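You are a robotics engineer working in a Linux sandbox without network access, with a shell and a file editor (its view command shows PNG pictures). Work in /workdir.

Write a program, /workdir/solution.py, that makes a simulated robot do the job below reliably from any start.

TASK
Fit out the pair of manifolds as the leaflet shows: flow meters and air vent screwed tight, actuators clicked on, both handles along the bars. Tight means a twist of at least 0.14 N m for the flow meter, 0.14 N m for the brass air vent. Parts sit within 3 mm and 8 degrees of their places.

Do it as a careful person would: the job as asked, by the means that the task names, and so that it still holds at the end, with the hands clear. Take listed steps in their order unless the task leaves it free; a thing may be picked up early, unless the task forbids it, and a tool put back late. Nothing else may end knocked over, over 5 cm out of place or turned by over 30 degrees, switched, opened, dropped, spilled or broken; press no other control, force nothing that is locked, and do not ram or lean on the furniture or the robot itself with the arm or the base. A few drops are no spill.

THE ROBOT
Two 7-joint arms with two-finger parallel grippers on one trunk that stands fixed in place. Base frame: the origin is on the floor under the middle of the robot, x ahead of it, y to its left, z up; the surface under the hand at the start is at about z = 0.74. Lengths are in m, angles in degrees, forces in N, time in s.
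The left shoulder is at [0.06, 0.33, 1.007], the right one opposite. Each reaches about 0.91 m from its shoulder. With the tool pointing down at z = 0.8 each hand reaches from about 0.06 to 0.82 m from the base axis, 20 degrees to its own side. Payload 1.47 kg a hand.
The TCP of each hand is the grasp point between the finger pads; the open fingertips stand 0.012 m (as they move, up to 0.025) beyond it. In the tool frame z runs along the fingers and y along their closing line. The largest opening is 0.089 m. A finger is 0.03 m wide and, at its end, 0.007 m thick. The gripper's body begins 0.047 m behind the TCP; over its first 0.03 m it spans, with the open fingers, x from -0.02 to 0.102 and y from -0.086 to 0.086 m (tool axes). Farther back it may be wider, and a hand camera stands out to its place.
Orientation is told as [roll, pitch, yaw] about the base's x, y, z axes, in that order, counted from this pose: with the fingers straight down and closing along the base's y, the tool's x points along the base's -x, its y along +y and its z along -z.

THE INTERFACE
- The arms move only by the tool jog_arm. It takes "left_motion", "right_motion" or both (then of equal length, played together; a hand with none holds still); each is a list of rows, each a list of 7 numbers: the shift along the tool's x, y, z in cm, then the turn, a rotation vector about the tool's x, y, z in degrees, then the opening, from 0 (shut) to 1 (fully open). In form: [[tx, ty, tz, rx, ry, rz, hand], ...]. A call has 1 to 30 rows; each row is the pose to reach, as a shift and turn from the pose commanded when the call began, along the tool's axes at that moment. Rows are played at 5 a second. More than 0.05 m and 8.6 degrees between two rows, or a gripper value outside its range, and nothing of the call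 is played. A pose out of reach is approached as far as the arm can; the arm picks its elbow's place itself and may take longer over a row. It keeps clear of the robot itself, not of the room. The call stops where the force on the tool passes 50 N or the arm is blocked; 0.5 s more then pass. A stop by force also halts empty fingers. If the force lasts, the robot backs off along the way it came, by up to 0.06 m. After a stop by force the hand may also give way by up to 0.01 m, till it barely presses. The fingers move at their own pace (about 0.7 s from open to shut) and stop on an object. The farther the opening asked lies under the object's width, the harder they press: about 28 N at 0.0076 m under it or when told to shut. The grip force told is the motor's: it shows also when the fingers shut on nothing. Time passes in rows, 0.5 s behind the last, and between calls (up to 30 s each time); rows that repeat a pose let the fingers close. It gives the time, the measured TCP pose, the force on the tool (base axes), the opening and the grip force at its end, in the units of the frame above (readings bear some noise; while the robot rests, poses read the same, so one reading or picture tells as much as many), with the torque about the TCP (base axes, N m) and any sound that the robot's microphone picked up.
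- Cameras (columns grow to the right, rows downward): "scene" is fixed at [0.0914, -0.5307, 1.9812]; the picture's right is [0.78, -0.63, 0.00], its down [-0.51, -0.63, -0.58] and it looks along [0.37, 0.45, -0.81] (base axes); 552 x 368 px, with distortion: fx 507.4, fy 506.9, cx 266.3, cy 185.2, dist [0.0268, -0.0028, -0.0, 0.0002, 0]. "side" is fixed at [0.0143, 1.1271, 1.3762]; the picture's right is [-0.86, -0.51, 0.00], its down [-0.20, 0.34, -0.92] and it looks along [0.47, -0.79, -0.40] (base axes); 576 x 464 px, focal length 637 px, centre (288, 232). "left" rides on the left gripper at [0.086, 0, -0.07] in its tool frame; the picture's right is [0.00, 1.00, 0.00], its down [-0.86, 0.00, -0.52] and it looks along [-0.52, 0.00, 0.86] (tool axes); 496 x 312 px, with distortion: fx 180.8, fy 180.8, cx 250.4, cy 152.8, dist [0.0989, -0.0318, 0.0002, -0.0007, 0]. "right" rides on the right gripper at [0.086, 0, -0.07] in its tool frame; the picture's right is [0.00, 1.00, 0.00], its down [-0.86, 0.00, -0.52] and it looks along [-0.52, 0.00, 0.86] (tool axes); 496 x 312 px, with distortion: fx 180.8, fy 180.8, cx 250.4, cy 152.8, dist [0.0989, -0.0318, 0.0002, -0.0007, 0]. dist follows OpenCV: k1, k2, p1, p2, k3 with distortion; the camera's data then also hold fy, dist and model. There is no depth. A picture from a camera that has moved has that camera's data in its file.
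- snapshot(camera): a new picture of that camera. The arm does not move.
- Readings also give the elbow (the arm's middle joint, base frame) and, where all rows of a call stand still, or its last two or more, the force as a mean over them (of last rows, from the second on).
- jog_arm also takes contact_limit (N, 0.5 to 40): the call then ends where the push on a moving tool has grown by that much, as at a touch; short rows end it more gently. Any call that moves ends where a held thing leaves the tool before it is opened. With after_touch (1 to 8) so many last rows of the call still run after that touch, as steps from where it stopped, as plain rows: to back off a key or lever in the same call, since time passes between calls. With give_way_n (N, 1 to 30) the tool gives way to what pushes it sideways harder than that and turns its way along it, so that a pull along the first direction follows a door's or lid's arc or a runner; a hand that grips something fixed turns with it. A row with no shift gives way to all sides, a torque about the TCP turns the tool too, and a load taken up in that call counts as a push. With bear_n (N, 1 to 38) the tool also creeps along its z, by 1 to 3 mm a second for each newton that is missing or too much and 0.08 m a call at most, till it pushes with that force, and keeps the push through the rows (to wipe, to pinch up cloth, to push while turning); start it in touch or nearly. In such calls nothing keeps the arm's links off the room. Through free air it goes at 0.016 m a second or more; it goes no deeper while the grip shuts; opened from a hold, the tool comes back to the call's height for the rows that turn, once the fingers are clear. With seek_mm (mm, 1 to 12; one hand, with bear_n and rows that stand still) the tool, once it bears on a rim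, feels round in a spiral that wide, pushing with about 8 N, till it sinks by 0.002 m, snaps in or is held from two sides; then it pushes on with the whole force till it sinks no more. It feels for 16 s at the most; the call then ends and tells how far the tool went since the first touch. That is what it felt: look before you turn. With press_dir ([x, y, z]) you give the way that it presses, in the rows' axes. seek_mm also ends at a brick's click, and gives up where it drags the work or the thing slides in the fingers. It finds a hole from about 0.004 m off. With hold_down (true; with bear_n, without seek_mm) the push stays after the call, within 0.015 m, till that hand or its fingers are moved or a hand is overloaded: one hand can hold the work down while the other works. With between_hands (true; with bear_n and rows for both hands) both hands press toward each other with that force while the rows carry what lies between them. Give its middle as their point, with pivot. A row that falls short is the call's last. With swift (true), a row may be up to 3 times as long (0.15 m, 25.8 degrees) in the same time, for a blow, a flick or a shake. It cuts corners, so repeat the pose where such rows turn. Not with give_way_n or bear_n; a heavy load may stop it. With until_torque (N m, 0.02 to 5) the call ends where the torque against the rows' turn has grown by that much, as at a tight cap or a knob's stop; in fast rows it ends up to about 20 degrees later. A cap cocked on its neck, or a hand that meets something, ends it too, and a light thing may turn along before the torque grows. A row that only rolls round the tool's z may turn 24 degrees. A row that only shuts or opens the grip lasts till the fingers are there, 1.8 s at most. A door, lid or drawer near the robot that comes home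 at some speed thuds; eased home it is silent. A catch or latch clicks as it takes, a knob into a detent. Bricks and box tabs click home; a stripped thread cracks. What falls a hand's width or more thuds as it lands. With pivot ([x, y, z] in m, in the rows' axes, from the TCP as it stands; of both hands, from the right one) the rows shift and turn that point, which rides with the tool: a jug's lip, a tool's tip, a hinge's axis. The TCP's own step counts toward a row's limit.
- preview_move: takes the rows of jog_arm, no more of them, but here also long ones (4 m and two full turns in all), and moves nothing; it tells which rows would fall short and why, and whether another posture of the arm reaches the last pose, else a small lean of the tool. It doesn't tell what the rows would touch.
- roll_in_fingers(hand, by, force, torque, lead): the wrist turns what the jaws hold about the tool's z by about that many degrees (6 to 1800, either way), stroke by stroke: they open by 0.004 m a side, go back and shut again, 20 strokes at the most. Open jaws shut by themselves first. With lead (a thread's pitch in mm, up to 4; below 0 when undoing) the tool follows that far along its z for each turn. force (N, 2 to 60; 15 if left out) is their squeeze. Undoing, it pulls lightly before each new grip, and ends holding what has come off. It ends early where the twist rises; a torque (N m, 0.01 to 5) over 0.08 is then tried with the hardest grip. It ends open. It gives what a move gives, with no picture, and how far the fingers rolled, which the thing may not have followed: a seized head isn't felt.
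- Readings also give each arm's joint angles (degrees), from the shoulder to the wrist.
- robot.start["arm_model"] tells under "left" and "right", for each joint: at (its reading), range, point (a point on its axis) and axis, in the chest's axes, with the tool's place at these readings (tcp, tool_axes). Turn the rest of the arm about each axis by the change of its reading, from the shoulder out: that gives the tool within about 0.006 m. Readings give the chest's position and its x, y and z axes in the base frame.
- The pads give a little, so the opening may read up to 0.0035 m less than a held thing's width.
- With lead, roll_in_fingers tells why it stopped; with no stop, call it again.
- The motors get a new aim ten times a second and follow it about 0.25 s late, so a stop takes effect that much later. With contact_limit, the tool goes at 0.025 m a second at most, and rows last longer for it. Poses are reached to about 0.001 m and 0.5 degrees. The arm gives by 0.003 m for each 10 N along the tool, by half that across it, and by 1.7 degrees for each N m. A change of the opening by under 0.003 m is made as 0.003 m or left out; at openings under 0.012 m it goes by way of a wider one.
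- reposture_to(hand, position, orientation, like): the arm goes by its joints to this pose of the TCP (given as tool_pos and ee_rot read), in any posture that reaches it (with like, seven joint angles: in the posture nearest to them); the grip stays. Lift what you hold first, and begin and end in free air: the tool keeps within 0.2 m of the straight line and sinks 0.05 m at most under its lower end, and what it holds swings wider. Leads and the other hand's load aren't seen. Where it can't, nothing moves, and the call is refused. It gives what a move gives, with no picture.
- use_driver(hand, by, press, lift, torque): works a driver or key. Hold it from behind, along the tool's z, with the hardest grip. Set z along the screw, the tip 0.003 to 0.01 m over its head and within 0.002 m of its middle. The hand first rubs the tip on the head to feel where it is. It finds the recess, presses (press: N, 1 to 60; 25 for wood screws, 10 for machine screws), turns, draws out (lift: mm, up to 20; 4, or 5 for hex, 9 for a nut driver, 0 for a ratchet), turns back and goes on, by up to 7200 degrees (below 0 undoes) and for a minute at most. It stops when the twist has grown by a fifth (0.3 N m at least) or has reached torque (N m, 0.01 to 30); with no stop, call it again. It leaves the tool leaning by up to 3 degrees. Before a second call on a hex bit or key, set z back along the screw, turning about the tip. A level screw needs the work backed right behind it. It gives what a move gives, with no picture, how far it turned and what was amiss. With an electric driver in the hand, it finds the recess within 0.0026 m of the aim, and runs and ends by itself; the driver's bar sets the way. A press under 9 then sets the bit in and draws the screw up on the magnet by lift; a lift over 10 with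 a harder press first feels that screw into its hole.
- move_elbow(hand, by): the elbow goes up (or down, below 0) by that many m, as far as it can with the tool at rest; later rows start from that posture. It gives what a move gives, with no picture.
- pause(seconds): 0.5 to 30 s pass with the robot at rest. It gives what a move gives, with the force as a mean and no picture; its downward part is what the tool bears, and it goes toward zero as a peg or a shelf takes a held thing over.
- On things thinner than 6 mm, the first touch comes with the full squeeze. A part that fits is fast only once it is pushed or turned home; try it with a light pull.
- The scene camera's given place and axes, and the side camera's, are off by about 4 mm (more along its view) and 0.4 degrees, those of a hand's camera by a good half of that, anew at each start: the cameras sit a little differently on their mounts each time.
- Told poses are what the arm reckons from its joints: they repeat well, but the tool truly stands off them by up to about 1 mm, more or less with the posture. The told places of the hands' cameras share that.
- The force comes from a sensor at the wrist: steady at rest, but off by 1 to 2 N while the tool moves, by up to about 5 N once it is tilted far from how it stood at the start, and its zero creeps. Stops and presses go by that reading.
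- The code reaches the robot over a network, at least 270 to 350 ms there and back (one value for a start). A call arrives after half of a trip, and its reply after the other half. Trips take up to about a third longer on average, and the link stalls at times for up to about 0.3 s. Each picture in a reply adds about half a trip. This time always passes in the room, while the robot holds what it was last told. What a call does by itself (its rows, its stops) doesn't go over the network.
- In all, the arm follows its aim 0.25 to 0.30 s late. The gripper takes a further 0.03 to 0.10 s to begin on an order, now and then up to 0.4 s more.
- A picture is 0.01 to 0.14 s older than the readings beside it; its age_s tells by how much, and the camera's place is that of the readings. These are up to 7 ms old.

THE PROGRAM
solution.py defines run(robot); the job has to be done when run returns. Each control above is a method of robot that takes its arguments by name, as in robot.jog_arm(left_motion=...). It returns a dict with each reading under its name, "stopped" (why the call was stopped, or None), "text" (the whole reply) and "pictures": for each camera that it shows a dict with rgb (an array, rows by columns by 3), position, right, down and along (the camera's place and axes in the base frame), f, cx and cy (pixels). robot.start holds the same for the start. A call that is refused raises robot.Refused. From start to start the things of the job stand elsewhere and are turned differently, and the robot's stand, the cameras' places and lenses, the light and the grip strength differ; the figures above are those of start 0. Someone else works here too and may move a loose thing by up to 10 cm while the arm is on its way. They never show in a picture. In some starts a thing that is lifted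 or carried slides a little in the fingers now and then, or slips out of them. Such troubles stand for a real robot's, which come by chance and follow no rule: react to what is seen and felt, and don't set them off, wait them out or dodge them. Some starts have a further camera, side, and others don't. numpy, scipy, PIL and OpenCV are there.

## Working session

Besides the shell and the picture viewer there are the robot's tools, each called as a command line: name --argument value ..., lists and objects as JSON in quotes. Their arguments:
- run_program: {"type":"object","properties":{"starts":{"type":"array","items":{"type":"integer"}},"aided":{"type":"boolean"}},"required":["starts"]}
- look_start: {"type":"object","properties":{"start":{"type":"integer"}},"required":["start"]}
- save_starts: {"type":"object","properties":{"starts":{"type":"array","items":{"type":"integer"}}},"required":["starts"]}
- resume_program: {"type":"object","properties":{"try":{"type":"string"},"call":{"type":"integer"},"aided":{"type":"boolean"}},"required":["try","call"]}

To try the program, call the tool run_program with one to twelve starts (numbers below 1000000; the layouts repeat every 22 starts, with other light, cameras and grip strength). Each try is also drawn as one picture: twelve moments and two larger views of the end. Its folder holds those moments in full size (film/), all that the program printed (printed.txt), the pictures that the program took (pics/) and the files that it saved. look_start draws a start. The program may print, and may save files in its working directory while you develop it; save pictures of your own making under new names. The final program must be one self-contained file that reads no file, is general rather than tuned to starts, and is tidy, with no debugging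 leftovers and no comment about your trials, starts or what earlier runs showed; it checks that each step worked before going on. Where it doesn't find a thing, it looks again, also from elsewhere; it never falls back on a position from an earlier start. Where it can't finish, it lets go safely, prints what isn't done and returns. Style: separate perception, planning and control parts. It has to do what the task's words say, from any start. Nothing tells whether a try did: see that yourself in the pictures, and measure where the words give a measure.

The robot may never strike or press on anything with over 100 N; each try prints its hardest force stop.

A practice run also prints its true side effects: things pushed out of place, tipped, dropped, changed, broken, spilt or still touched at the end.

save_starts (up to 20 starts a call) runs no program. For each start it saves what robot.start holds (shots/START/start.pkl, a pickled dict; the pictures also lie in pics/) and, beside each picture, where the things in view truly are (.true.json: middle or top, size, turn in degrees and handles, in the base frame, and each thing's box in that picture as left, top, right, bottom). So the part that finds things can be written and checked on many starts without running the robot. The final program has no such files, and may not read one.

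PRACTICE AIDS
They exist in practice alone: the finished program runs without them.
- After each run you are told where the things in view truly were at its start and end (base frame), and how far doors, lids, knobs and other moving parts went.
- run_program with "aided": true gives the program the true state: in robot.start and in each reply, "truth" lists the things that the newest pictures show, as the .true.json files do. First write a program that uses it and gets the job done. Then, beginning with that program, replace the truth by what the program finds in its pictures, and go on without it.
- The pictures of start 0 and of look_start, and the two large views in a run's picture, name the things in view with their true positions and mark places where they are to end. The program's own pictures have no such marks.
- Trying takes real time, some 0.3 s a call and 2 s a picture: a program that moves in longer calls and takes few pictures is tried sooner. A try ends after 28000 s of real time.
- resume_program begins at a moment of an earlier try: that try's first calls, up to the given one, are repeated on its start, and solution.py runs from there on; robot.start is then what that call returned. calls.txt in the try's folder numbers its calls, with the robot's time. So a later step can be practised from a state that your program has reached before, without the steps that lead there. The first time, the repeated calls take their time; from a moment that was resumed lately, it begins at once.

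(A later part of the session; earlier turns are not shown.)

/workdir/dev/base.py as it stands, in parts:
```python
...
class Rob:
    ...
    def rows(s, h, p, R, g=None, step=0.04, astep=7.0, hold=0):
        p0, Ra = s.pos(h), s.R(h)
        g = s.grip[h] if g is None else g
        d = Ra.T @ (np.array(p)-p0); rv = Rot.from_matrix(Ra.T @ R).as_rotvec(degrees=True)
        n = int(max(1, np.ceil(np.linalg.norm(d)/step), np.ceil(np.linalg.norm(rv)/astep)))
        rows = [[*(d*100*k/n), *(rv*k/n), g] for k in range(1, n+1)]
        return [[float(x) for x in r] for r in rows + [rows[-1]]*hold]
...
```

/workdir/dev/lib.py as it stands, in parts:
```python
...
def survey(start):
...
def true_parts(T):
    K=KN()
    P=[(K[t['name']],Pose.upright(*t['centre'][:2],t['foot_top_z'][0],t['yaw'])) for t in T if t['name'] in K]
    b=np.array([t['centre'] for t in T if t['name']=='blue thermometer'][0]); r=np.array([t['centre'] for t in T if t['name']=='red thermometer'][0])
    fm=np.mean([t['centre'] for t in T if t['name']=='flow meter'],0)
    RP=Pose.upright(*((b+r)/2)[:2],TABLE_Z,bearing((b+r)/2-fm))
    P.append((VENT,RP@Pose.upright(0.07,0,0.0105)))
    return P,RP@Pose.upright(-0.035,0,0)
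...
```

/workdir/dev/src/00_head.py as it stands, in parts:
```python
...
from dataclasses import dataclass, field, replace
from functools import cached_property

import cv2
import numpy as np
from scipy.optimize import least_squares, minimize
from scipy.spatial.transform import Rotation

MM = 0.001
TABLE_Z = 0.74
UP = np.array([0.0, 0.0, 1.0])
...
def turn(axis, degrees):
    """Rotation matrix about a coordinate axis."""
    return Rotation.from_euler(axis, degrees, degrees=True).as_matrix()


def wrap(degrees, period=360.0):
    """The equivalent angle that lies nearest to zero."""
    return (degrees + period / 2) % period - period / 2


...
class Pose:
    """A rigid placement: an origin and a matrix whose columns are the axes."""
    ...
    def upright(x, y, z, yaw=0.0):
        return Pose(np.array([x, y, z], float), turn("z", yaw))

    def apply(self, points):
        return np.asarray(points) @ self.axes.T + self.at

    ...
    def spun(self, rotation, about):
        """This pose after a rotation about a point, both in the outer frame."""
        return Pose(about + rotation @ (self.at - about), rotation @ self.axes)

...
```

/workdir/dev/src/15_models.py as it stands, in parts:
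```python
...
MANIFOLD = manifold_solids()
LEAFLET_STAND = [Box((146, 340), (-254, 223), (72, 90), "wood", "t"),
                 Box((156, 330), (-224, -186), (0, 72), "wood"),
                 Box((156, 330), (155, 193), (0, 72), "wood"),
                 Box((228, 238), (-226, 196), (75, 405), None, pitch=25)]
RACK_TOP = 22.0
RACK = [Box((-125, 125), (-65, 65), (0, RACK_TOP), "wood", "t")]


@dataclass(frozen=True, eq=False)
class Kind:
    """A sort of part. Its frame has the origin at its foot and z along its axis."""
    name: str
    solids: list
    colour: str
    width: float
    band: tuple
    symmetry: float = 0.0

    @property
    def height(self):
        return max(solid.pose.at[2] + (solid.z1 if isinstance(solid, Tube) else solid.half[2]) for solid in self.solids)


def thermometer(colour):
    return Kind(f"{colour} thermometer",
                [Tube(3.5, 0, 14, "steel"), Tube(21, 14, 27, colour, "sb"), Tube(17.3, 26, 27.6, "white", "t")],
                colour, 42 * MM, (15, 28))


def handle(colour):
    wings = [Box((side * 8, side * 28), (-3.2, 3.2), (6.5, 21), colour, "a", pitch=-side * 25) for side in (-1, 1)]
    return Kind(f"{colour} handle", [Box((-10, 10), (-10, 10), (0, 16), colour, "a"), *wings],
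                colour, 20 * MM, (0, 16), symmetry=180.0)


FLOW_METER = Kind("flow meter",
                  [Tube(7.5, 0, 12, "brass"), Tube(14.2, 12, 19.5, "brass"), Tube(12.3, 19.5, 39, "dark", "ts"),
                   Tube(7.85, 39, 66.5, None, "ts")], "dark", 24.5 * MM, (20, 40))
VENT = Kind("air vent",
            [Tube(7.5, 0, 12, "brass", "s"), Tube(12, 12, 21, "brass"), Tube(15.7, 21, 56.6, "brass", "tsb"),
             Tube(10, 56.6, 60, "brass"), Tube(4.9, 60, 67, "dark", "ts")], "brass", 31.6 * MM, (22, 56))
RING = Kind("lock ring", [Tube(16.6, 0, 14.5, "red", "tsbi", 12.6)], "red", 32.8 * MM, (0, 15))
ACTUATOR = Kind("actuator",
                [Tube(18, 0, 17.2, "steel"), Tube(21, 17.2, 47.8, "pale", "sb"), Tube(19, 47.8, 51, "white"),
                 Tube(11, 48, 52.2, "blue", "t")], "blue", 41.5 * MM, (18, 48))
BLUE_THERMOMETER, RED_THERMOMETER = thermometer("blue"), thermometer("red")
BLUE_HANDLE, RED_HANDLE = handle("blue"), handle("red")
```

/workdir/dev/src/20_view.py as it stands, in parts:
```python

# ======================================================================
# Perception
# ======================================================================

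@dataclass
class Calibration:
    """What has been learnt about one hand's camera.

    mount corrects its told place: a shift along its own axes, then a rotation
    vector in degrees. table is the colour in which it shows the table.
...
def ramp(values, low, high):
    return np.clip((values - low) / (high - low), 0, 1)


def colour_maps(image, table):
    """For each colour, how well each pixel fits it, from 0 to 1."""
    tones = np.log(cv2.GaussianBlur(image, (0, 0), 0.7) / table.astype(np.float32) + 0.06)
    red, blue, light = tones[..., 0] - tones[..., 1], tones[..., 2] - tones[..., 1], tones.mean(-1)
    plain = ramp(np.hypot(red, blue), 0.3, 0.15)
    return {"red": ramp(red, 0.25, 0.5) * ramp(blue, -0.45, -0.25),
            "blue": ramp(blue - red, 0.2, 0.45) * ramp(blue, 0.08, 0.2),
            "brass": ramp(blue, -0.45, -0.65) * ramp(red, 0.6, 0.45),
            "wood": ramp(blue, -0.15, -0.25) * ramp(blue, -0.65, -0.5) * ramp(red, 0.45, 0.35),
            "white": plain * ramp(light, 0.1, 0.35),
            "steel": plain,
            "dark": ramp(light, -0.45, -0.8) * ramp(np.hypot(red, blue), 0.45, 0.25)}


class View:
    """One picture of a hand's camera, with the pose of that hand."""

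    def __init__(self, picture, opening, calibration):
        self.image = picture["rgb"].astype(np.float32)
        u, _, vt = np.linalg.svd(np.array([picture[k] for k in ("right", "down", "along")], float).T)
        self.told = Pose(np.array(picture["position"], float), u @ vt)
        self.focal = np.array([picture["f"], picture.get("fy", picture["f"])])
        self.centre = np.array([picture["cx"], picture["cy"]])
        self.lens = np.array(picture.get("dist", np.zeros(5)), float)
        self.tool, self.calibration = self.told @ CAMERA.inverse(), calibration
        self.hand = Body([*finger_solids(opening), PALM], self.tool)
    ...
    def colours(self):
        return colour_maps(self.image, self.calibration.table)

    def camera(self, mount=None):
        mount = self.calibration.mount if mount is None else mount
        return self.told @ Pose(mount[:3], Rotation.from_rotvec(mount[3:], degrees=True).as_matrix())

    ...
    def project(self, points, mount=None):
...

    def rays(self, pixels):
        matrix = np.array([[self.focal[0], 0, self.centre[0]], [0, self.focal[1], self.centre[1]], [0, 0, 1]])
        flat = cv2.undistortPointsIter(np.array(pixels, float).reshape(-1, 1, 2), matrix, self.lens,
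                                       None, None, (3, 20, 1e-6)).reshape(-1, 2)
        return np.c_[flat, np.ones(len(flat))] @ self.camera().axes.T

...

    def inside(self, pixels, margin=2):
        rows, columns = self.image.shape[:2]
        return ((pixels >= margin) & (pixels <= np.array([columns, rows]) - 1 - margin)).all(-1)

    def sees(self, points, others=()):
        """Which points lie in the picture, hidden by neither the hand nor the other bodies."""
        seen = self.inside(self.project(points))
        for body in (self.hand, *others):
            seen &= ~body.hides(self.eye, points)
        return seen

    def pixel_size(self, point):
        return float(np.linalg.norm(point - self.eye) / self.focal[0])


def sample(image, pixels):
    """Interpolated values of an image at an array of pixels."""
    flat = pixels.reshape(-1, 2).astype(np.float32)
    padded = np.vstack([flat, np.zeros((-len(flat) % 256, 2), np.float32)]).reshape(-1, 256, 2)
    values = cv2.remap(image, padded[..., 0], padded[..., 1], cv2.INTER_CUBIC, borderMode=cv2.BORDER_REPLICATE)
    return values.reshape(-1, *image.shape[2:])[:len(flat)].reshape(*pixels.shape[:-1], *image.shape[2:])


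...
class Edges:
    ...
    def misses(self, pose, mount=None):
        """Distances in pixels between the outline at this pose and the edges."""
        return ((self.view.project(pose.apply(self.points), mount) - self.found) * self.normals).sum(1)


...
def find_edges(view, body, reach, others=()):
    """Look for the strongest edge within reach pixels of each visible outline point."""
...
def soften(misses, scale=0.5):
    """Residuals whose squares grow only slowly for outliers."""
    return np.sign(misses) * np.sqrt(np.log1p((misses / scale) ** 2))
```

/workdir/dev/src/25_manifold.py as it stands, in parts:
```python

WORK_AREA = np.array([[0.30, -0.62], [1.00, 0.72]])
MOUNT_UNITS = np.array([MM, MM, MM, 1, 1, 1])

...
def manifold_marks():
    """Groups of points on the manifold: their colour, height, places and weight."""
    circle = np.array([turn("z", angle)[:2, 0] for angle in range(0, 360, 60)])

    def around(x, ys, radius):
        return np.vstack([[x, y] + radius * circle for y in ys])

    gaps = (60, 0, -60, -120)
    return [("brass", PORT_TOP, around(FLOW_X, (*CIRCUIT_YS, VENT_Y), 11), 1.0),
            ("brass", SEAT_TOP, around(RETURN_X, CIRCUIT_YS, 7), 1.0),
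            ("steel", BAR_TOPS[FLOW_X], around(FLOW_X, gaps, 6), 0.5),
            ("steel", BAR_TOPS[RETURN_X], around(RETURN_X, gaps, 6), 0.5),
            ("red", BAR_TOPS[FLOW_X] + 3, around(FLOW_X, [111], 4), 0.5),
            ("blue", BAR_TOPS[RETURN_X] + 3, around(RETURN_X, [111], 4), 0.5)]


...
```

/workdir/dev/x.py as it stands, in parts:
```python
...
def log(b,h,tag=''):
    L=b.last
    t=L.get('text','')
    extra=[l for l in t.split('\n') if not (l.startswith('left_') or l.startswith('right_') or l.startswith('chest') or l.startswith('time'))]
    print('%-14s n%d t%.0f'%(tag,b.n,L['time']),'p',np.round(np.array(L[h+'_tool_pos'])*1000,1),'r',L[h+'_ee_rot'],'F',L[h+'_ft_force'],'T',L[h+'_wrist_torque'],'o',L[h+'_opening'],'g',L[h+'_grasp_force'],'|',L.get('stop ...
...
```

```bash
cd /workdir; cat > dev/src/10_solids.py <<'E'

# ======================================================================
# Shapes
# ======================================================================

CORNERS = np.array(list(product((-1.0, 1.0), repeat=3)))


def slab_span(origin, direction, half):
    """Ray parameters between which a coordinate lies within half of zero."""
    direction = np.where(np.abs(direction) < 1e-12, 1e-12, direction)
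    a, b = (-half - origin) / direction, (half - origin) / direction
    return np.minimum(a, b), np.maximum(a, b)


def circle_span(origin, directions, radius):
    """Ray parameters between which rays are within radius of the z axis."""
    a = (directions[:, :2] ** 2).sum(1) + 1e-18
    b = directions[:, :2] @ origin[:2]
    disc = b * b - a * (origin[:2] @ origin[:2] - radius ** 2)
    root = np.sqrt(np.maximum(disc, 0))
    return (np.where(disc > 0, (-b - root) / a, np.inf),
            np.where(disc > 0, (-b + root) / a, -np.inf))


def circle(radius, z, step):
    angle = np.linspace(0, 2 * np.pi, max(8, int(2 * np.pi * radius / step)), endpoint=False)
    return np.c_[radius * np.cos(angle), radius * np.sin(angle), np.full_like(angle, z)]


class Tube:
    """A cylinder along z, possibly bored. Sizes are given in millimetres.

    edges names the outlines that are crisp enough to measure by: t for the
    top rim, b for the bottom rim, s for the sides and i for the bore's rim.
    """

    def __init__(self, radius, z0, z1, colour, edges="", bore=0.0, at=(0, 0)):
        self.half = np.array([radius, radius, (z1 - z0) / 2]) * MM
        self.pose = Pose(np.array([at[0], at[1], (z0 + z1) / 2]) * MM)
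        self.bore, self.colour, self.edges = bore * MM, colour, edges

    def first_hit(self, origin, directions, grow=0.0):
        origin = origin - self.pose.at
        near, far = slab_span(origin[2], directions[:, 2], self.half[2] + grow)
        enter, leave = circle_span(origin, directions, self.half[0] + grow)
        near, far = np.maximum(near, enter), np.minimum(far, leave)
        if self.bore:
            enter, leave = circle_span(origin, directions, self.bore - grow)
            near = np.where((enter <= near) & (near < leave), leave, near)
        return np.where((near < far) & (far > 0), near, np.inf)

    def distance(self, points):
        points = points - self.pose.at
        out = np.hypot(points[..., 0], points[..., 1]) - self.half[0]
        up = np.abs(points[..., 2]) - self.half[2]
        return np.hypot(np.maximum(out, 0), np.maximum(up, 0)) + np.minimum(np.maximum(out, up), 0)

    def outline(self, eye, step):
        """Points on the measurable outlines and the outlines' directions there."""
        radius, _, top = self.half
        points, tangents = [np.zeros((0, 3))], [np.zeros((0, 3))]
        for key, size, z in (("t", radius, top), ("b", radius, -top), ("i", self.bore, top)):
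            if key in self.edges:
                points.append(circle(size, z, step))
                tangents.append(np.cross(UP, points[-1]) / size)
        eye = eye - self.pose.at
        away = np.hypot(eye[0], eye[1])
        if "s" in self.edges and away > radius * 1.2:
            z = np.arange(step / 2 - top, top, step)
            for side in (-1, 1):
                angle = np.arctan2(eye[1], eye[0]) + side * np.arccos(radius / away)
                points.append(np.c_[np.tile(radius * np.array([np.cos(angle), np.sin(angle)]), (len(z), 1)), z])
                tangents.append(np.tile(UP, (len(z), 1)))
        return np.vstack(points) + self.pose.at, np.vstack(tangents)

    def surface(self, step):
        """Points that cover the wall."""
        radius, _, top = self.half
        levels = np.linspace(-top, top, int(np.ceil(2 * top / step)) + 1)
        return np.vstack([circle(radius, z, step) for z in levels]) + self.pose.at


class Box:
    """A box between limits given in millimetres, pitched about its middle.

    edges is t to measure by the top face's outline and a for all edges.
    """

    def __init__(self, xs, ys, zs, colour, edges="", pitch=0.0):
        limits = np.sort(np.array([xs, ys, zs], float), axis=1) * MM
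        self.half = (limits[:, 1] - limits[:, 0]) / 2
        self.pose = Pose(limits.mean(1), turn("y", pitch))
        self.colour, self.edges = colour, edges

    def first_hit(self, origin, directions, grow=0.0):
        near, far = slab_span(self.pose.local(origin), directions @ self.pose.axes, self.half + grow)
        near, far = near.max(1), far.min(1)
        return np.where((near < far) & (far > 0), near, np.inf)

    def distance(self, points):
        out = np.abs(self.pose.local(points)) - self.half
        return np.linalg.norm(np.maximum(out, 0), axis=-1) + np.minimum(out.max(-1), 0)

    def outline(self, eye, step):
        """Points on the measurable edges and the edges' directions there."""
        points, tangents = [np.zeros((0, 3))], [np.zeros((0, 3))]
        for axis, signs in product(range(3), product((-1.0, 1.0), repeat=2)):
            middle = np.insert(signs, axis, 0) * self.half
            if self.edges == "a" or middle[2] > 0:
                count = max(1, int(2 * self.half[axis] / step))
                run = ((np.arange(count) + 0.5) / count * 2 - 1) * self.half[axis]
                points.append(middle + np.outer(run, np.eye(3)[axis]))
                tangents.append(np.tile(np.eye(3)[axis], (count, 1)))
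        return self.pose.apply(np.vstack(points)), np.vstack(tangents) @ self.pose.axes.T

    def surface(self, step):
        """Points that cover the faces."""
        runs = [np.linspace(-h, h, int(np.ceil(2 * h / step)) + 1) for h in self.half]
        grid = np.stack(np.meshgrid(*runs, indexing="ij"), -1).reshape(-1, 3)
        return self.pose.apply(grid[(np.abs(grid) >= self.half - 1e-9).any(1)])


@dataclass(frozen=True)
class Body:
    """Solids at a pose."""
    solids: list
    pose: Pose

    def hits(self, eye, directions, grow=0.0):
        """For each solid and ray, the ray parameter of the first hit."""
        eye, directions = self.pose.local(eye), directions @ self.pose.axes
        return np.array([solid.first_hit(eye, directions, grow) for solid in self.solids])

    def hides(self, eye, points, grow):
        return (self.hits(eye, points - eye, grow) < 1).any(0)

    def distance(self, points):
        points = self.pose.local(points)
        return np.min([solid.distance(points) for solid in self.solids], axis=0)

    def outline(self, eye, step):
        """Unhidden outline points and their directions, in the body's frame."""
        parts = [solid.outline(self.pose.local(eye), step) for solid in self.solids if solid.edges]
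        points, tangents = (np.vstack(column) for column in zip(*parts))
        seen = ~self.hides(eye, self.pose.apply(points), -0.3 * MM)
        return points[seen], tangents[seen]

    def corners(self):
        """The corners of boxes round the solids."""
        return self.pose.apply(np.vstack([solid.pose.apply(CORNERS * solid.half) for solid in self.solids]))

    def surface(self, step):
        return self.pose.apply(np.vstack([solid.surface(step) for solid in self.solids]))

    def pieces(self):
        return [Body([solid], self.pose) for solid in self.solids]

E
python3 - <<'E'
s=open('dev/src/00_head.py').read()
s=s.replace("from functools import cached_property\n","from functools import cached_property, lru_cache\nfrom itertools import product\n")
s=s.replace("from scipy.optimize import least_squares, minimize\n","from scipy.ndimage import map_coordinates\nfrom scipy.optimize import least_squares\n")
s=s.replace('''def wrap(''','''def turn_about(vector):
    """Rotation matrix of a rotation vector."""
    return Rotation.from_rotvec(vector, degrees=True).as_matrix()


def turn_vector(matrix):
    return Rotation.from_matrix(matrix).as_rotvec(degrees=True)


def wrap(''')
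open('dev/src/00_head.py','w').write(s)

s=open('dev/src/15_models.py').read()
s=s.replace('"steel"','"pale"').replace('"white"','"pale"')
a=s.index('@dataclass(frozen=True, eq=False)')
s=s[:a]+'''@dataclass(frozen=True, eq=False)
class Kind:
    """A sort of part. Its frame has the origin at its foot and z along its axis.

    colour is the colour that it is found by, width what the jaws read on it
    and band the heights between which they may take it. rests are the turns
    in which it can lie once it has fallen. It looks the same again after a
    turn by period about its axis; 0 stands for a round part.
    """
    name: str
    count: int
    solids: list
    colour: str
    width: float
    band: tuple
    rests: tuple
    period: float = 0.0
    racked: bool = False

    @cached_property
    def points(self):
        return Body(self.solids, ORIGIN).surface(6 * MM)

    @cached_property
    def mark(self):
        """The middle of its largest piece in its colour."""
        return max((s for s in self.solids if s.colour == self.colour), key=lambda s: s.half.prod()).pose.at


def thermometer(colour):
    solids = [Tube(3.5, 0, 14, "pale"), Tube(21, 14, 27, colour, "sb"), Tube(17.3, 26, 27.6, "pale", "t")]
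    return Kind(f"{colour} thermometer", 1, solids, colour, 42 * MM, (15 * MM, 27 * MM),
                (("y", 39), ("y", 90), ("y", 180)), period=360.0, racked=True)


def handle(colour):
    wings = [Box((side * 8, side * 28), (-3.2, 3.2), (6.5, 21), colour, "a", pitch=-side * 25) for side in (-1, 1)]
    return Kind(f"{colour} handle", 1, [Box((-10, 10), (-10, 10), (0, 16), colour, "a"), *wings],
                colour, 20 * MM, (0, 16 * MM), (("x", 90), ("x", 180), ("y", 30)), period=180.0)


FLOW_METER = Kind("flow meter", 4,
                  [Tube(7.5, 0, 12, "brass"), Tube(14.2, 12, 19.5, "brass"), Tube(12.3, 19.5, 39, "dark", "ts"),
                   Tube(7.85, 39, 66.5, "pale", "ts")],
                  "dark", 24.5 * MM, (22 * MM, 40 * MM), (("y", 93),), racked=True)
VENT = Kind("air vent", 1,
            [Tube(7.5, 0, 12, "brass", "s"), Tube(12, 12, 21, "brass"), Tube(15.7, 21, 56.6, "brass", "tsb"),
             Tube(10, 56.6, 60, "brass"), Tube(4.9, 60, 67, "dark", "ts")],
            "brass", 31.6 * MM, (24 * MM, 56 * MM), (("y", 90),), racked=True)
RING = Kind("lock ring", 4, [Tube(16.6, 0, 14.5, "red", "tsbi", 12.6)], "red", 32.8 * MM, (0, 15 * MM), (("y", 90),))
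ACTUATOR = Kind("actuator", 4,
                [Tube(18, 0, 17.2, None), Tube(21, 17.2, 47.8, "pale", "sb"), Tube(19, 47.8, 51, "pale"),
                 Tube(11, 48, 52.2, "blue", "t")],
                "blue", 41.5 * MM, (19 * MM, 47 * MM), (("y", 90), ("y", 180)))
BLUE_THERMOMETER, RED_THERMOMETER = thermometer("blue"), thermometer("red")
BLUE_HANDLE, RED_HANDLE = handle("blue"), handle("red")
KINDS = (FLOW_METER, VENT, RING, ACTUATOR, BLUE_THERMOMETER, RED_THERMOMETER, BLUE_HANDLE, RED_HANDLE)

'''
s=s.replace('RACK_TOP = 22.0\n','RACK_TOP, RACK_HOLE = 22.0, 11.5\n')
open('dev/src/15_models.py','w').write(s)
s=open('dev/src/00_head.py').read()
s=s.rstrip('\n')+'\n\n\nORIGIN = Pose(np.zeros(3))\n\n'
open('dev/src/00_head.py','w').write(s)

s=open('dev/src/20_view.py').read()
a=s.index('def colour_maps'); b=s.index('class View')
s=s[:a]+'''def colour_maps(image, table):
    """For each colour, how well each pixel fits it, from 0 to 1."""
    tones = np.log(cv2.GaussianBlur(image, (0, 0), 0.7) / table.astype(np.float32) + 0.06)
    red, blue, light = tones[..., 0] - tones[..., 1], tones[..., 2] - tones[..., 1], tones.mean(-1)
    warm = red - blue
    grey = ramp(warm, 0.45, 0.3) * ramp(warm, -0.25, -0.12)
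    return {"red": ramp(red, 0.3, 0.6) * ramp(red + blue, -0.05, 0.15),
            "blue": ramp(warm, -0.15, -0.4) * ramp(blue, 0.06, 0.18),
            "brass": ramp(blue, -0.44, -0.6) * ramp(red + blue, 0.0, -0.2),
            "wood": ramp(blue, -0.15, -0.25) * ramp(blue, -0.6, -0.46) * ramp(red, 0.42, 0.32),
            "pale": grey * np.maximum(ramp(warm, 0.02, 0.08) * ramp(light, -1.0, -0.6), ramp(light, 0.15, 0.4)),
            "dark": ramp(light, -0.55, -0.9) * ramp(warm, 0.8, 0.55) * ramp(warm, -0.3, -0.15),
            "table": ramp(np.abs(warm), 0.16, 0.07) * ramp(light, 0.5, 0.3)}


@lru_cache(maxsize=4)
def pixel_rays(shape, focal, centre, lens):
    """The ray of every pixel in the camera's axes, scaled to a depth of 1."""
    matrix = np.array([[focal[0], 0, centre[0]], [0, focal[1], centre[1]], [0, 0, 1]])
    pixels = np.indices(shape)[::-1].transpose(1, 2, 0).reshape(-1, 1, 2).astype(float)
    flat = cv2.undistortPointsIter(pixels, matrix, np.array(lens), None, None, (3, 20, 1e-6))
    return np.dstack([flat.reshape(*shape, 2), np.ones(shape)]).astype(np.float32)


'''+s[b:]
s=s.replace('''Rotation.from_rotvec(mount[3:], degrees=True).as_matrix()''','turn_about(mount[3:])')
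a=s.index('    def rays('); b=s.index('    def inside')
s=s[:a]+'''    def rays(self):
        local = pixel_rays(self.image.shape[:2], tuple(self.focal), tuple(self.centre), tuple(self.lens))
        return local @ self.camera().axes.T.astype(np.float32)

'''+s[b:]
s=s.replace("seen &= ~body.hides(self.eye, points)","seen &= ~body.hides(self.eye, points, 1 * MM)")
s=s.rstrip('\n')+'''


def refine(views, body, frame, slack, others=(), reaches=(3, 2, 1.5)):
    """Move a body until its outlines lie on the views' edges.

    slack is the doubt in its pose: millimetres along and degrees about the
    axes of frame. Returns the pose and the number of outline points that fit.
    """
    def posed(values):
        change = values * slack
        return body.pose.spun(turn_about(frame.axes @ change[3:]), frame.at).moved(frame.axes @ change[:3] * MM)

    values = np.zeros(6)
    for reach in reaches:
        found = [find_edges(view, Body(body.solids, posed(values)), reach, others) for view in views]
        values = least_squares(
            lambda v: np.concatenate([0.7 * e.weights * soften(e.misses(posed(v)), reach / 3) for e in found] + [v]),
            values, max_nfev=8).x
    pose = posed(values)
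    return pose, int(sum(((np.abs(e.misses(pose)) < 0.8) & (e.weights > 0.2)).sum() for e in found))

'''
open('dev/src/20_view.py','w').write(s)
s=open('dev/src/25_manifold.py').read()
s=s.replace('"steel"','"pale"')
s=s.replace('''    circle = np.array([turn("z", angle)[:2, 0] for angle in range(0, 360, 60)])

    def around(x, ys, radius):
        return np.vstack([[x, y] + radius * circle for y in ys])''','''    def around(x, ys, radius):
        return np.vstack([[x, y] + circle(radius, 0, radius)[:, :2] for y in ys])''')
open('dev/src/25_manifold.py','w').write(s)
E
cat > dev/src/30_sketch.py <<'E'


@dataclass
class Match:
    """How a body at a pose bears out in a picture.

    gain is the area, in square millimetres, that it explains better than the
    known things do; shown is the share of it that nothing hides; agreement
    is how well the shown pixels in its own colour have that colour.
    """
    pose: Pose
    gain: float
    shown: float
    agreement: float
    novelty: float


class Sketch:
    """What a view ought to show: for each pixel, the nearest known surface and how well its colour fits."""

    def __init__(self, view, bodies):
        self.view, self.eye, self.rays = view, view.eye, view.rays()
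        self.depth = (TABLE_Z - self.eye[2]) / np.minimum(self.rays[..., 2], -1e-3)
        ground = self.eye[:2] + self.rays[..., :2] * self.depth[..., None]
        in_area = ((ground > WORK_AREA[0]) & (ground < WORK_AREA[1])).all(-1)
        self.fit = np.where(in_area, view.colours["table"], 1).astype(np.float32)
        for body in bodies:
            self.add(body)
        self.add(view.hand, HAND_MARGIN, coloured=False)

    def cast(self, body, grow=0.0):
        """The window round a body, and in it the depth and the number of the solid seen."""
        corners, size = body.corners(), np.array(self.depth.shape[::-1])
        ahead = self.view.camera().local(corners)[:, 2] > 0.005
        low, high = np.zeros(2, int), size * ahead.any()
        if ahead.all():
            pixels = self.view.project(corners)
            margin = 2 + 0.05 * np.ptp(pixels, axis=0).max()
            low, high = (np.clip(limit, 0, size).astype(int) for limit in (pixels.min(0) - margin, pixels.max(0) + margin))
        window = np.s_[low[1]:high[1], low[0]:high[0]]
        rays = self.rays[window]
        hits = body.hits(self.eye, rays.reshape(-1, 3), grow).reshape(len(body.solids), *rays.shape[:2])
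        return window, hits.min(0), hits.argmin(0)

    def add(self, body, grow=0.0, coloured=True):
        for piece in body.pieces():
            window, depth, _ = self.cast(piece, grow)
            nearer, colour = depth < self.depth[window], piece.solids[0].colour
            self.depth[window][nearer] = depth[nearer]
            self.fit[window][nearer] = self.view.colours[colour][window][nearer] if colour and coloured else 1

    def on_level(self, pixel, z):
        """Where a pixel's ray meets the level z."""
        ray = sample(self.rays, np.array([pixel]))[0]
        return self.eye + ray * (z - self.eye[2]) / min(ray[2], -1e-3)

    def judge(self, kind, pose):
        window, depth, number = self.cast(Body(kind.solids, pose))
        shown, gain, area, own, keyed = depth < self.depth[window], 0.0, 0, [np.zeros(0)], 0
        for k, solid in enumerate(kind.solids):
            if solid.colour:
                mask = shown & (number == k)
                evidence = self.view.colours[solid.colour][window][mask]
                gain += (evidence - self.fit[window][mask]).sum() - 0.3 * (1 - evidence).sum()
                area += mask.sum()
                if solid.colour == kind.colour:
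                    own.append(evidence)
                    keyed += (np.isfinite(depth) & (number == k)).sum()
        own, middle = np.concatenate(own), pose.apply(kind.mark)
        framed = self.view.inside(self.view.project(pose.apply(kind.points))).mean()
        return Match(pose, gain * (self.view.pixel_size(middle) / MM) ** 2, framed * len(own) / max(keyed, 1),
                     own.mean() if len(own) else 0.0, gain / max(area, 1))

    def slide(self, kind, pose, reach):
        """The pose, within reach of this one and on its level, at which a part explains most."""
        middle = pose.apply(kind.mark)
        (rows, columns), depth, number = self.cast(Body(kind.solids, pose))
        if not np.isfinite(depth).any():
            return pose
        pad = int(np.ceil(reach / self.view.pixel_size(middle)))
        window = np.s_[max(rows.start - pad, 0):rows.stop + pad, max(columns.start - pad, 0):columns.stop + pad]
        free = self.depth[window] > np.median(depth[np.isfinite(depth)]) - 15 * MM
        gains = 0
        for k, solid in enumerate(kind.solids):
            if solid.colour:
                profit = (1.3 * self.view.colours[solid.colour][window] - self.fit[window] - 0.3) * free
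                template = np.isfinite(depth) & (number == k)
                gains = gains + cv2.matchTemplate(profit.astype(np.float32), template.astype(np.float32), cv2.TM_CCORR)
        row, column = np.unravel_index(gains.argmax(), gains.shape)
        shift = np.array([window[1].start + column - columns.start, window[0].start + row - rows.start])
        return pose.moved(self.on_level(self.view.project(middle) + shift, middle[2]) - middle)

    def blobs(self, colour):
        """The middles of the patches of a colour that nothing known explains, the largest first."""
        mask = ((self.view.colours[colour] > 0.5) & (self.fit < 0.5)).astype(np.uint8)
        mask = cv2.morphologyEx(mask, cv2.MORPH_OPEN, np.ones((2, 2), np.uint8))
        _, _, stats, middles = cv2.connectedComponentsWithStats(mask)
        depths = sample(self.depth.astype(np.float32), middles[1:], cv2.INTER_NEAREST)
        areas = stats[1:, cv2.CC_STAT_AREA] * (depths / self.view.focal[0] / MM) ** 2
        return [middles[1 + k] for k in np.argsort(-areas)[:10] if areas[k] > 60 and stats[1 + k, cv2.CC_STAT_AREA] > 10]


def spot_rack(view, bodies):
    """The pose of the wooden rack, if the view shows the whole of it."""
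    sketch, level = Sketch(view, bodies), TABLE_Z + RACK_TOP * MM
    low = sketch.eye[2] + sketch.rays[..., 2] * sketch.depth < TABLE_Z + MM
    mask = (low & (view.colours["wood"] > 0.5) & (sketch.fit < 0.5)).astype(np.uint8)
    count, labels, stats, _ = cv2.connectedComponentsWithStats(cv2.morphologyEx(mask, cv2.MORPH_OPEN, np.ones((5, 5))))
    for label in 1 + np.argsort(-stats[1:, cv2.CC_STAT_AREA])[:3]:
        rays = sketch.rays[labels == label]
        places = sketch.eye[:2] + rays[:, :2] * (level - sketch.eye[2]) / rays[:, 2:]
        (x, y), size, yaw = cv2.minAreaRect((places / MM).astype(np.float32))
        if np.abs(np.sort(size)[::-1] - 2 * RACK[0].half[:2] / MM).max() < 25:
            pose = Pose.upright(x * MM, y * MM, TABLE_Z, yaw + 90 * (size[1] > size[0]))
            return refine([view], Body(RACK, pose), pose, (8, 8, 0.1, 0.01, 0.01, 4), bodies, (5, 4, 3, 2))[0]
    return None

E
cat > dev/src/35_scene.py <<'E'


@dataclass(eq=False)
class Part:
    """A part and its pose. range is how near the camera was that last measured it."""
    kind: Kind
    pose: Pose
    range: float = np.inf
    seen: int = 0

    @property
    def body(self):
        return Body(self.kind.solids, self.pose)

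    @property
    def middle(self):
        return self.pose.apply(self.kind.mark)


class Scene:
    """All that is known of where things are."""

    def __init__(self, manifold):
        self.manifold, self.rack = manifold, None
        self.loose, self.fitted = [], []
        self.looks = 0

    def furniture(self):
        bodies = [Body(MANIFOLD, self.manifold), Body(LEAFLET_STAND, self.manifold)]
        return bodies + ([Body(RACK, self.rack)] if self.rack else [])

    def bodies(self, without=None):
        return self.furniture() + [part.body for part in self.fitted + self.loose if part is not without]

    def missing(self, kind):
        return kind.count - sum(part.kind is kind for part in self.fitted + self.loose)

    def supports(self):
        """The level tops that a part can rest on besides the table."""
        board, shelf = Body(MANIFOLD[:1], self.manifold), Body(LEAFLET_STAND[:1], self.manifold)
        return [board, shelf] + ([Body(RACK, self.rack)] if self.rack else [])

    def levels(self, place):
        """The heights at which a thing can rest at a place."""
        levels = [TABLE_Z]
        for support in self.supports():
            low, high = support.corners()[:, 2].min(), support.corners()[:, 2].max()
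            if support.distance(np.array([place[0], place[1], high])) < 1e-4:
                levels = levels * int(low > TABLE_Z + 0.02) + [high]
        return levels

    def update(self, view):
        """Check the loose parts against a view, drop those that are gone and add those that are new."""
        self.looks += 1
        if self.rack is None:
            self.rack = spot_rack(view, self.furniture())
        sketch = Sketch(view, self.furniture() + [part.body for part in self.fitted])
        for part in sorted(self.loose, key=lambda part: np.linalg.norm(part.middle - view.eye)):
            if self.follow(part, sketch):
                sketch.add(part.body)
            else:
                self.loose.remove(part)
        for colour in ("blue", "red", "dark", "brass") * 2:
            for pixel in sketch.blobs(colour):
                self.discover(sketch, [kind for kind in KINDS if kind.colour == colour], pixel)

    def follow(self, part, sketch):
        """Measure a known part anew where the view allows it. False if the view shows that it is gone."""
        reach = np.linalg.norm(part.middle - sketch.eye)
        match = sketch.judge(part.kind, part.pose)
        if reach > SIGHT or match.shown < 0.6:
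            return True
        moved = sketch.judge(part.kind, sketch.slide(part.kind, part.pose, 10 * MM))
        shifted_by = np.linalg.norm(moved.pose.at - part.pose.at)
        if shifted_by > 3 * MM and moved.agreement > match.agreement + 0.1:
            match, part.range = moved, np.inf
        if match.agreement < 0.45:
            return False
        part.seen = self.looks
        if reach < 1.15 * part.range and match.shown > 0.8:
            self.measure(part, match.pose, sketch.view)
        return True

    def measure(self, part, pose, view):
        """Refine the place and the turn of a resting part."""
        frame = Pose(pose.apply(part.kind.mark))
        slack = (4, 4, 0.1, 0.1, 0.1, 8 if part.kind.period == 180 or pose.tilt > 10 else 0.1)
        part.pose, _ = refine([view], Body(part.kind.solids, pose), frame, slack, self.bodies(part))
        part.range = np.linalg.norm(part.middle - view.eye)
        if part.kind.period == 360 and pose.tilt < 60:
            part.pose = read_dial(view, part)

    def discover(self, sketch, kinds, pixel):
        """Add the standing part that best explains a patch of colour, if one does."""
        found = [(kind, match) for kind in kinds for match in self.standing(sketch, kind, pixel)
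                 if match.shown > 0.7 and match.agreement > 0.65 and match.novelty > 0.3]
        if not found:
            return
        kind, match = max(found, key=lambda entry: entry[1].gain)
        if self.missing(kind) <= 0:
            unseen = [part for part in self.loose if part.kind is kind and part.seen < self.looks]
            if not unseen:
                return
            self.loose.remove(min(unseen, key=lambda part: np.linalg.norm(part.pose.at - match.pose.at)))
        part = Part(kind, match.pose, seen=self.looks)
        self.measure(part, match.pose, sketch.view)
        self.loose.append(part)
        sketch.add(part.body)

    def standing(self, sketch, kind, pixel):
        """The ways in which a part may stand on the table or in the rack so as to show at a pixel."""
        options = [(TABLE_Z, 0.0)] + [(TABLE_Z + RACK_TOP * MM, RACK_HOLE * MM)] * kind.racked
        for level, sunk in options:
            middle = sketch.on_level(pixel, level - sunk + kind.mark[2])
            if np.linalg.norm(middle - sketch.eye) > SIGHT:
                continue
            for yaw in range(0, 180, 15) if kind.period == 180 else (0,):
                pose = Pose.upright(middle[0], middle[1], level - sunk, yaw)
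                pose = sketch.slide(kind, sketch.slide(kind, pose, 20 * MM), 5 * MM)
                if np.isclose(self.levels(pose.at), level).any():
                    yield sketch.judge(kind, pose)


def read_dial(view, part):
    """A thermometer's pose, turned about its axis so that x points to the top of its dial."""
    angles = np.arange(0, 360, 3)
    spokes = np.array([turn("z", angle)[:, 0] for angle in angles])[:, None] * np.arange(3, 10)[:, None] * MM
    shades = sample(view.image, view.project(part.pose.apply(spokes + [0, 0, 27.6 * MM]))).mean(1)
    other = 0 if part.kind.colour == "blue" else 2
    darkness = -cv2.GaussianBlur(np.tile(shades[:, [1, other]].mean(1), 3)[None], (0, 0), 1.5)[0, len(angles):-len(angles)]
    return part.pose @ Pose.upright(0, 0, 0, angles[darkness.argmax()] - NEEDLE)

E
python3 - <<'E'
s=open('/workdir/dev/src/20_view.py').read()
s=s.replace('def sample(image, pixels):','def sample(image, pixels, method=cv2.INTER_CUBIC):').replace("padded[..., 1], cv2.INTER_CUBIC, borderMode","padded[..., 1], method, borderMode")
s=s.replace("np.zeros((-len(flat) % 256, 2), np.float32)","np.zeros((256 - len(flat) % 256, 2), np.float32)")
s=s.replace('''# ======================================================================

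@dataclass
class Calibration''','''# ======================================================================

WORK_AREA = np.array([[0.30, -0.62], [1.00, 0.72]])
SIGHT = 0.42
HAND_MARGIN = 2 * MM


@dataclass
class Calibration''')
open('/workdir/dev/src/20_view.py','w').write(s)
s=open('/workdir/dev/src/25_manifold.py').read()
s=s.replace('WORK_AREA = np.array([[0.30, -0.62], [1.00, 0.72]])\n','')
open('/workdir/dev/src/25_manifold.py','w').write(s)
s=open('/workdir/dev/src/15_models.py').read()
s=s.replace('RACK_TOP, RACK_HOLE = 22.0, 11.5\n','RACK_TOP, RACK_HOLE = 22.0, 11.5\nNEEDLE = 67.5\n')
open('/workdir/dev/src/15_models.py','w').write(s)
s=open('/workdir/dev/lib.py').read()
s=s.replace("k.height","0.05")
open('/workdir/dev/lib.py','w').write(s)
E
cat > /tmp/t7.py <<'E'
exec(open('/workdir/dev/lib.py').read())
for s in range(int(sys.argv[1]),44,2):
    V,T,M=survey(s); P,RP=true_parts(T); t=time.time()
    S=Scene(M)
    for v in [V['right'][i] for i in (4,5,0)]+[V['left'][i] for i in (0,4,5,6,7)]: S.update(v)
    out=[];used=set();E=[]
    for k,p in P:
        c=[q for q in S.loose if q.kind is k]
        q=min(c,key=lambda q:np.linalg.norm(q.pose.at-p.at)) if c else None
        if q is None or np.linalg.norm(q.pose.at-p.at)>0.01: out.append(f'MISS {k.name} {np.round(p.at,3)}'); continue
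        used.add(id(q)); e=(q.pose.at-p.at)*1000
        if k is not VENT: E.append(np.hypot(*e[:2]))
        if np.hypot(*e[:2])>2.5 and k is not VENT: out.append(f'{k.name} {np.round(e,1)}')
        if k.period: out.append('%d'%wrap(q.pose.yaw-p.yaw-90*(k.period==360),k.period))
    out+=[f'GHOST {q.kind.name} {np.round(q.pose.at,3)}' for q in S.loose if id(q) not in used]
    print(s,'%.1fs'%(time.time()-t),'rms %.1f'%np.sqrt(np.mean(np.square(E))),'rack',None if S.rack is None else (np.round(RP.local(S.rack.at)[:2]*1000,1),round(wrap(S.rack.yaw-RP.yaw,180),1)),*out)
E
export OMP_NUM_THREADS=1; (python3 /tmp/t7.py 22 > /tmp/o22 2>&1 & python3 /tmp/t7.py 23 > /tmp/o23 2>&1; wait); cat /tmp/o22 /tmp/o23
```

```text
22 3.4s rms 1.1 rack (array([-0.6,  2.1]), -0.1) MISS red thermometer [ 0.667 -0.339  0.75 ] 0 MISS blue thermometer [ 0.674 -0.269  0.75 ] 0 MISS flow meter [ 0.54  -0.254  0.751] MISS flow meter [ 0.605 -0.261  0.751] MISS flow meter [ 0.532 -0.324  0.751] MISS flow meter [ 0.597 -0.331  0.751] MISS air vent [ 0.74  -0.312  0.75 ] GHOST flow meter [0.766 0.656 0.74 ] GHOST flow meter [0.743 0.669 0.74 ] GHOST flow meter [0.634 0.668 0.74 ]
24 4.0s rms 1.4 rack (array([0.9, 1.7]), -0.1) MISS red thermometer [ 0.683 -0.333  0.75 ] 0 MISS blue thermometer [ 0.676 -0.264  0.75 ] 0 MISS flow meter [ 0.542 -0.277  0.751] MISS flow meter [ 0.607 -0.271  0.751] MISS flow meter [ 0.549 -0.347  0.751] MISS flow meter [ 0.614 -0.34   0.751] MISS air vent [ 0.749 -0.291  0.75 ] GHOST flow meter [ 0.794 -0.109  0.74 ] GHOST flow meter [0.797 0.13  0.74 ] GHOST flow meter [0.802 0.173 0.74 ]
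26 3.4s rms 1.0 rack (array([0.9, 0.1]), -0.1) MISS red thermometer [ 0.622 -0.368  0.75 ] 0 MISS blue thermometer [ 0.643 -0.301  0.75 ] 0 MISS flow meter [ 0.514 -0.261  0.751] MISS flow meter [ 0.576 -0.281  0.751] MISS flow meter [ 0.493 -0.328  0.751] MISS flow meter [ 0.555 -0.348  0.751] MISS air vent [ 0.699 -0.355  0.75 ] GHOST flow meter [0.626 0.664 0.74 ] GHOST flow meter [0.595 0.642 0.74 ]
28 3.3s rms 0.6 rack (array([ 0. , -0.5]), -0.4) MISS red thermometer [ 0.638 -0.358  0.75 ] 0 MISS blue thermometer [ 0.603 -0.297  0.75 ] 0 MISS flow meter [ 0.486 -0.364  0.751] MISS flow meter [ 0.542 -0.332  0.751] MISS flow meter [ 0.52  -0.425  0.751] MISS flow meter [ 0.577 -0.393  0.751] MISS air vent [ 0.681 -0.293  0.75 ]
30 3.6s rms 1.7 rack (array([ 1.6, -1.6]), 0.5) lock ring [ 2.3 -1.1  0. ] MISS red thermometer [ 0.643 -0.389  0.75 ] 1 MISS blue thermometer [ 0.64  -0.319  0.75 ] 0 MISS flow meter [ 0.505 -0.325  0.751] MISS flow meter [ 0.57  -0.322  0.751] MISS flow meter [ 0.508 -0.395  0.751] MISS flow meter [ 0.573 -0.392  0.751] MISS air vent [ 0.711 -0.351  0.75 ]
32 3.3s rms 0.7 rack (array([ 0.4, -1.5]), 0.1) MISS red thermometer [ 0.758 -0.363  0.75 ] 0 MISS blue thermometer [ 0.735 -0.297  0.75 ] 0 MISS flow meter [ 0.608 -0.343  0.751] MISS flow meter [ 0.669 -0.321  0.751] MISS flow meter [ 0.631 -0.409  0.751] MISS flow meter [ 0.693 -0.387  0.751] MISS air vent [ 0.812 -0.306  0.75 ]
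34 3.3s rms 1.5 rack (array([1.5, 0.4]), -0.0) MISS red thermometer [ 0.636 -0.441  0.75 ] 0 MISS blue thermometer [ 0.654 -0.373  0.75 ] 0 MISS flow meter [ 0.523 -0.339  0.751] MISS flow meter [ 0.586 -0.355  0.751] MISS flow meter [ 0.505 -0.407  0.751] MISS flow meter [ 0.568 -0.423  0.751] MISS air vent [ 0.713 -0.425  0.75 ] GHOST flow meter [ 0.764 -0.029  0.74 ]
36 3.3s rms 0.8 rack (array([ 0.2, -0.6]), 0.1) MISS red thermometer [ 0.628 -0.269  0.75 ] 0 MISS blue thermometer [ 0.632 -0.2    0.75 ] 0 MISS flow meter [ 0.497 -0.192  0.751] MISS flow meter [ 0.562 -0.196  0.751] MISS flow meter [ 0.493 -0.262  0.751] MISS flow meter [ 0.558 -0.265  0.751] MISS air vent [ 0.7   -0.238  0.75 ] GHOST flow meter [0.807 0.127 0.74 ]
38 2.8s rms 0.8 rack (array([ 0.4, -0. ]), -0.1) MISS red thermometer [ 0.836 -0.368  0.75 ] 0 MISS blue thermometer [ 0.835 -0.298  0.75 ] 0 MISS flow meter [ 0.7   -0.301  0.751] MISS flow meter [ 0.765 -0.3    0.751] MISS flow meter [ 0.701 -0.371  0.751] MISS flow meter [ 0.766 -0.37   0.751] MISS air vent [ 0.905 -0.331  0.75 ] GHOST flow meter [0.765 0.657 0.74 ] GHOST flow meter [0.74  0.657 0.74 ] GHOST flow meter [0.629 0.653 0.74 ] GHOST flow meter [0.611 0.667 0.74 ]
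40 3.2s rms 1.0 rack (array([-0.2,  0.4]), -0.2) 0 0 MISS blue thermometer [ 0.605 -0.376  0.75 ] -1 MISS flow meter [ 0.476 -0.335  0.751] MISS flow meter [ 0.455 -0.402  0.751] MISS flow meter [ 0.517 -0.421  0.751] GHOST flow meter [ 0.764 -0.012  0.74 ]
42 3.5s rms 1.3 rack (array([ 1.5, -1. ]), 0.2) MISS red thermometer [ 0.595 -0.342  0.75 ] red handle [ 1.7 -3.1 -0. ] -10 MISS blue thermometer [ 0.612 -0.274  0.75 ] 0 MISS flow meter [ 0.481 -0.242  0.751] MISS flow meter [ 0.544 -0.258  0.751] MISS flow meter [ 0.464 -0.31   0.751] MISS flow meter [ 0.527 -0.326  0.751] MISS air vent [ 0.672 -0.324  0.75 ]
23 3.5s rms 0.8 rack (array([0.6, 0.4]), 0.3) MISS red thermometer [ 0.754 -0.351  0.75 ] 0 MISS blue thermometer [ 0.726 -0.287  0.75 ] 0 MISS flow meter [ 0.602 -0.34   0.751] MISS flow meter [ 0.662 -0.314  0.751] MISS flow meter [ 0.63  -0.404  0.751] MISS flow meter [ 0.69  -0.379  0.751] MISS air vent [ 0.804 -0.291  0.75 ] GHOST flow meter [0.63  0.653 0.74 ] GHOST flow meter [0.602 0.64  0.74 ]
25 3.2s rms 0.6 rack (array([0.3, 1.2]), -0.1) MISS red thermometer [ 0.665 -0.321  0.75 ] 1 MISS blue thermometer [ 0.663 -0.251  0.75 ] 0 MISS flow meter [ 0.528 -0.255  0.751] MISS flow meter [ 0.593 -0.253  0.751] MISS flow meter [ 0.53  -0.325  0.751] MISS flow meter [ 0.595 -0.323  0.751] MISS air vent [ 0.734 -0.284  0.75 ]
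27 3.9s rms 0.8 rack (array([ 0.8, -0.4]), 0.3) MISS red thermometer [ 0.674 -0.312  0.75 ] 0 MISS blue thermometer [ 0.682 -0.243  0.75 ] 0 MISS flow meter [ 0.548 -0.228  0.751] MISS flow meter [ 0.612 -0.235  0.751] MISS flow meter [ 0.54  -0.297  0.751] MISS flow meter [ 0.604 -0.304  0.751] MISS air vent [ 0.748 -0.285  0.75 ] GHOST flow meter [0.76  0.035 0.74 ] GHOST flow meter [0.76  0.065 0.74 ] GHOST flow meter [0.76  0.007 0.74 ]
29 3.3s rms 1.0 rack (array([-0.2, -1.2]), 0.5) MISS red thermometer [ 0.76  -0.346  0.75 ] 0 MISS blue thermometer [ 0.75  -0.276  0.75 ] 0 MISS flow meter [ 0.616 -0.297  0.751] MISS flow meter [ 0.68  -0.287  0.751] MISS flow meter [ 0.627 -0.366  0.751] MISS flow meter [ 0.691 -0.356  0.751] MISS air vent [ 0.824 -0.3    0.75 ] GHOST flow meter [0.766 0.662 0.74 ] GHOST flow meter [0.739 0.669 0.74 ] GHOST flow meter [0.638 0.655 0.74 ]
31 3.4s rms 1.2 rack (array([1.1, 0. ]), 0.0) MISS red thermometer [ 0.701 -0.347  0.75 ] 0 MISS blue thermometer [ 0.67  -0.284  0.75 ] 0 MISS flow meter [ 0.549 -0.345  0.751] MISS flow meter [ 0.607 -0.315  0.751] MISS flow meter [ 0.581 -0.407  0.751] MISS flow meter [ 0.639 -0.378  0.751] MISS air vent [ 0.748 -0.284  0.75 ] GHOST flow meter [0.625 0.663 0.74 ] GHOST flow meter [0.595 0.645 0.74 ]
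33 3.4s rms 0.8 rack (array([-0.4,  1.3]), 0.1) MISS red thermometer [ 0.61  -0.367  0.75 ] 0 MISS blue thermometer [ 0.644 -0.306  0.75 ] 0 MISS flow meter [ 0.527 -0.24   0.751] MISS flow meter [ 0.583 -0.271  0.751] MISS flow meter [ 0.492 -0.301  0.751] MISS flow meter [ 0.549 -0.332  0.751] MISS air vent [ 0.688 -0.371  0.75 ] GHOST flow meter [ 0.814 -0.077  0.74 ] GHOST flow meter [0.746 0.668 0.74 ] GHOST flow meter [0.644 0.668 0.74 ] GHOST flow meter [0.618 0.671 0.74 ]
35 3.6s rms 1.0 rack (array([ 0.5, -0.6]), 1.3) MISS red thermometer [ 0.617 -0.23   0.75 ] 0 MISS blue thermometer [ 0.616 -0.16   0.75 ] 0 MISS flow meter [ 0.481 -0.161  0.751] MISS flow meter [ 0.546 -0.161  0.751] MISS flow meter [ 0.482 -0.231  0.751]
37 3.6s rms 0.7 rack (array([0.7, 0.1]), -0.2) MISS red thermometer [ 0.659 -0.389  0.75 ] 0 MISS blue thermometer [ 0.678 -0.322  0.75 ] 0 MISS flow meter [ 0.549 -0.285  0.751] MISS flow meter [ 0.611 -0.303  0.751] MISS flow meter [ 0.529 -0.352  0.751] MISS flow meter [ 0.592 -0.37   0.751] MISS air vent [ 0.736 -0.375  0.75 ] GHOST flow meter [0.753 0.668 0.74 ]
39 3.1s rms 1.1 rack (array([ 0.8, -0.6]), 0.4) MISS red thermometer [ 0.703 -0.373  0.75 ] 0 MISS blue thermometer [ 0.688 -0.305  0.75 ] 0 MISS flow meter [ 0.556 -0.332  0.751] MISS flow meter [ 0.62  -0.319  0.751] MISS flow meter [ 0.57  -0.401  0.751] MISS flow meter [ 0.634 -0.387  0.751] MISS air vent [ 0.764 -0.325  0.75 ]
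41 3.3s rms 0.9 rack (array([ 0.9, -0.7]), 0.6) MISS red thermometer [ 0.596 -0.33   0.75 ] 0 MISS blue thermometer [ 0.613 -0.262  0.75 ] 0 MISS flow meter [ 0.482 -0.228  0.751] MISS flow meter [ 0.545 -0.244  0.751] MISS flow meter [ 0.465 -0.296  0.751] MISS flow meter [ 0.528 -0.312  0.751] MISS air vent [ 0.672 -0.314  0.75 ]
43 3.5s rms 1.0 rack (array([0.3, 0.7]), -0.2) MISS red thermometer [ 0.64  -0.396  0.75 ] 1 MISS blue thermometer [ 0.659 -0.329  0.75 ] -1 MISS flow meter [ 0.529 -0.292  0.751] MISS flow meter [ 0.592 -0.31   0.751] MISS flow meter [ 0.51  -0.359  0.751] MISS flow meter [ 0.572 -0.377  0.751] MISS air vent [ 0.717 -0.382  0.75 ] GHOST flow meter [0.752 0.655 0.74 ] GHOST flow meter [0.647 0.669 0.74 ] GHOST flow meter [0.619 0.664 0.74 ] GHOST flow meter [0.669 0.671 0.74 ]
```

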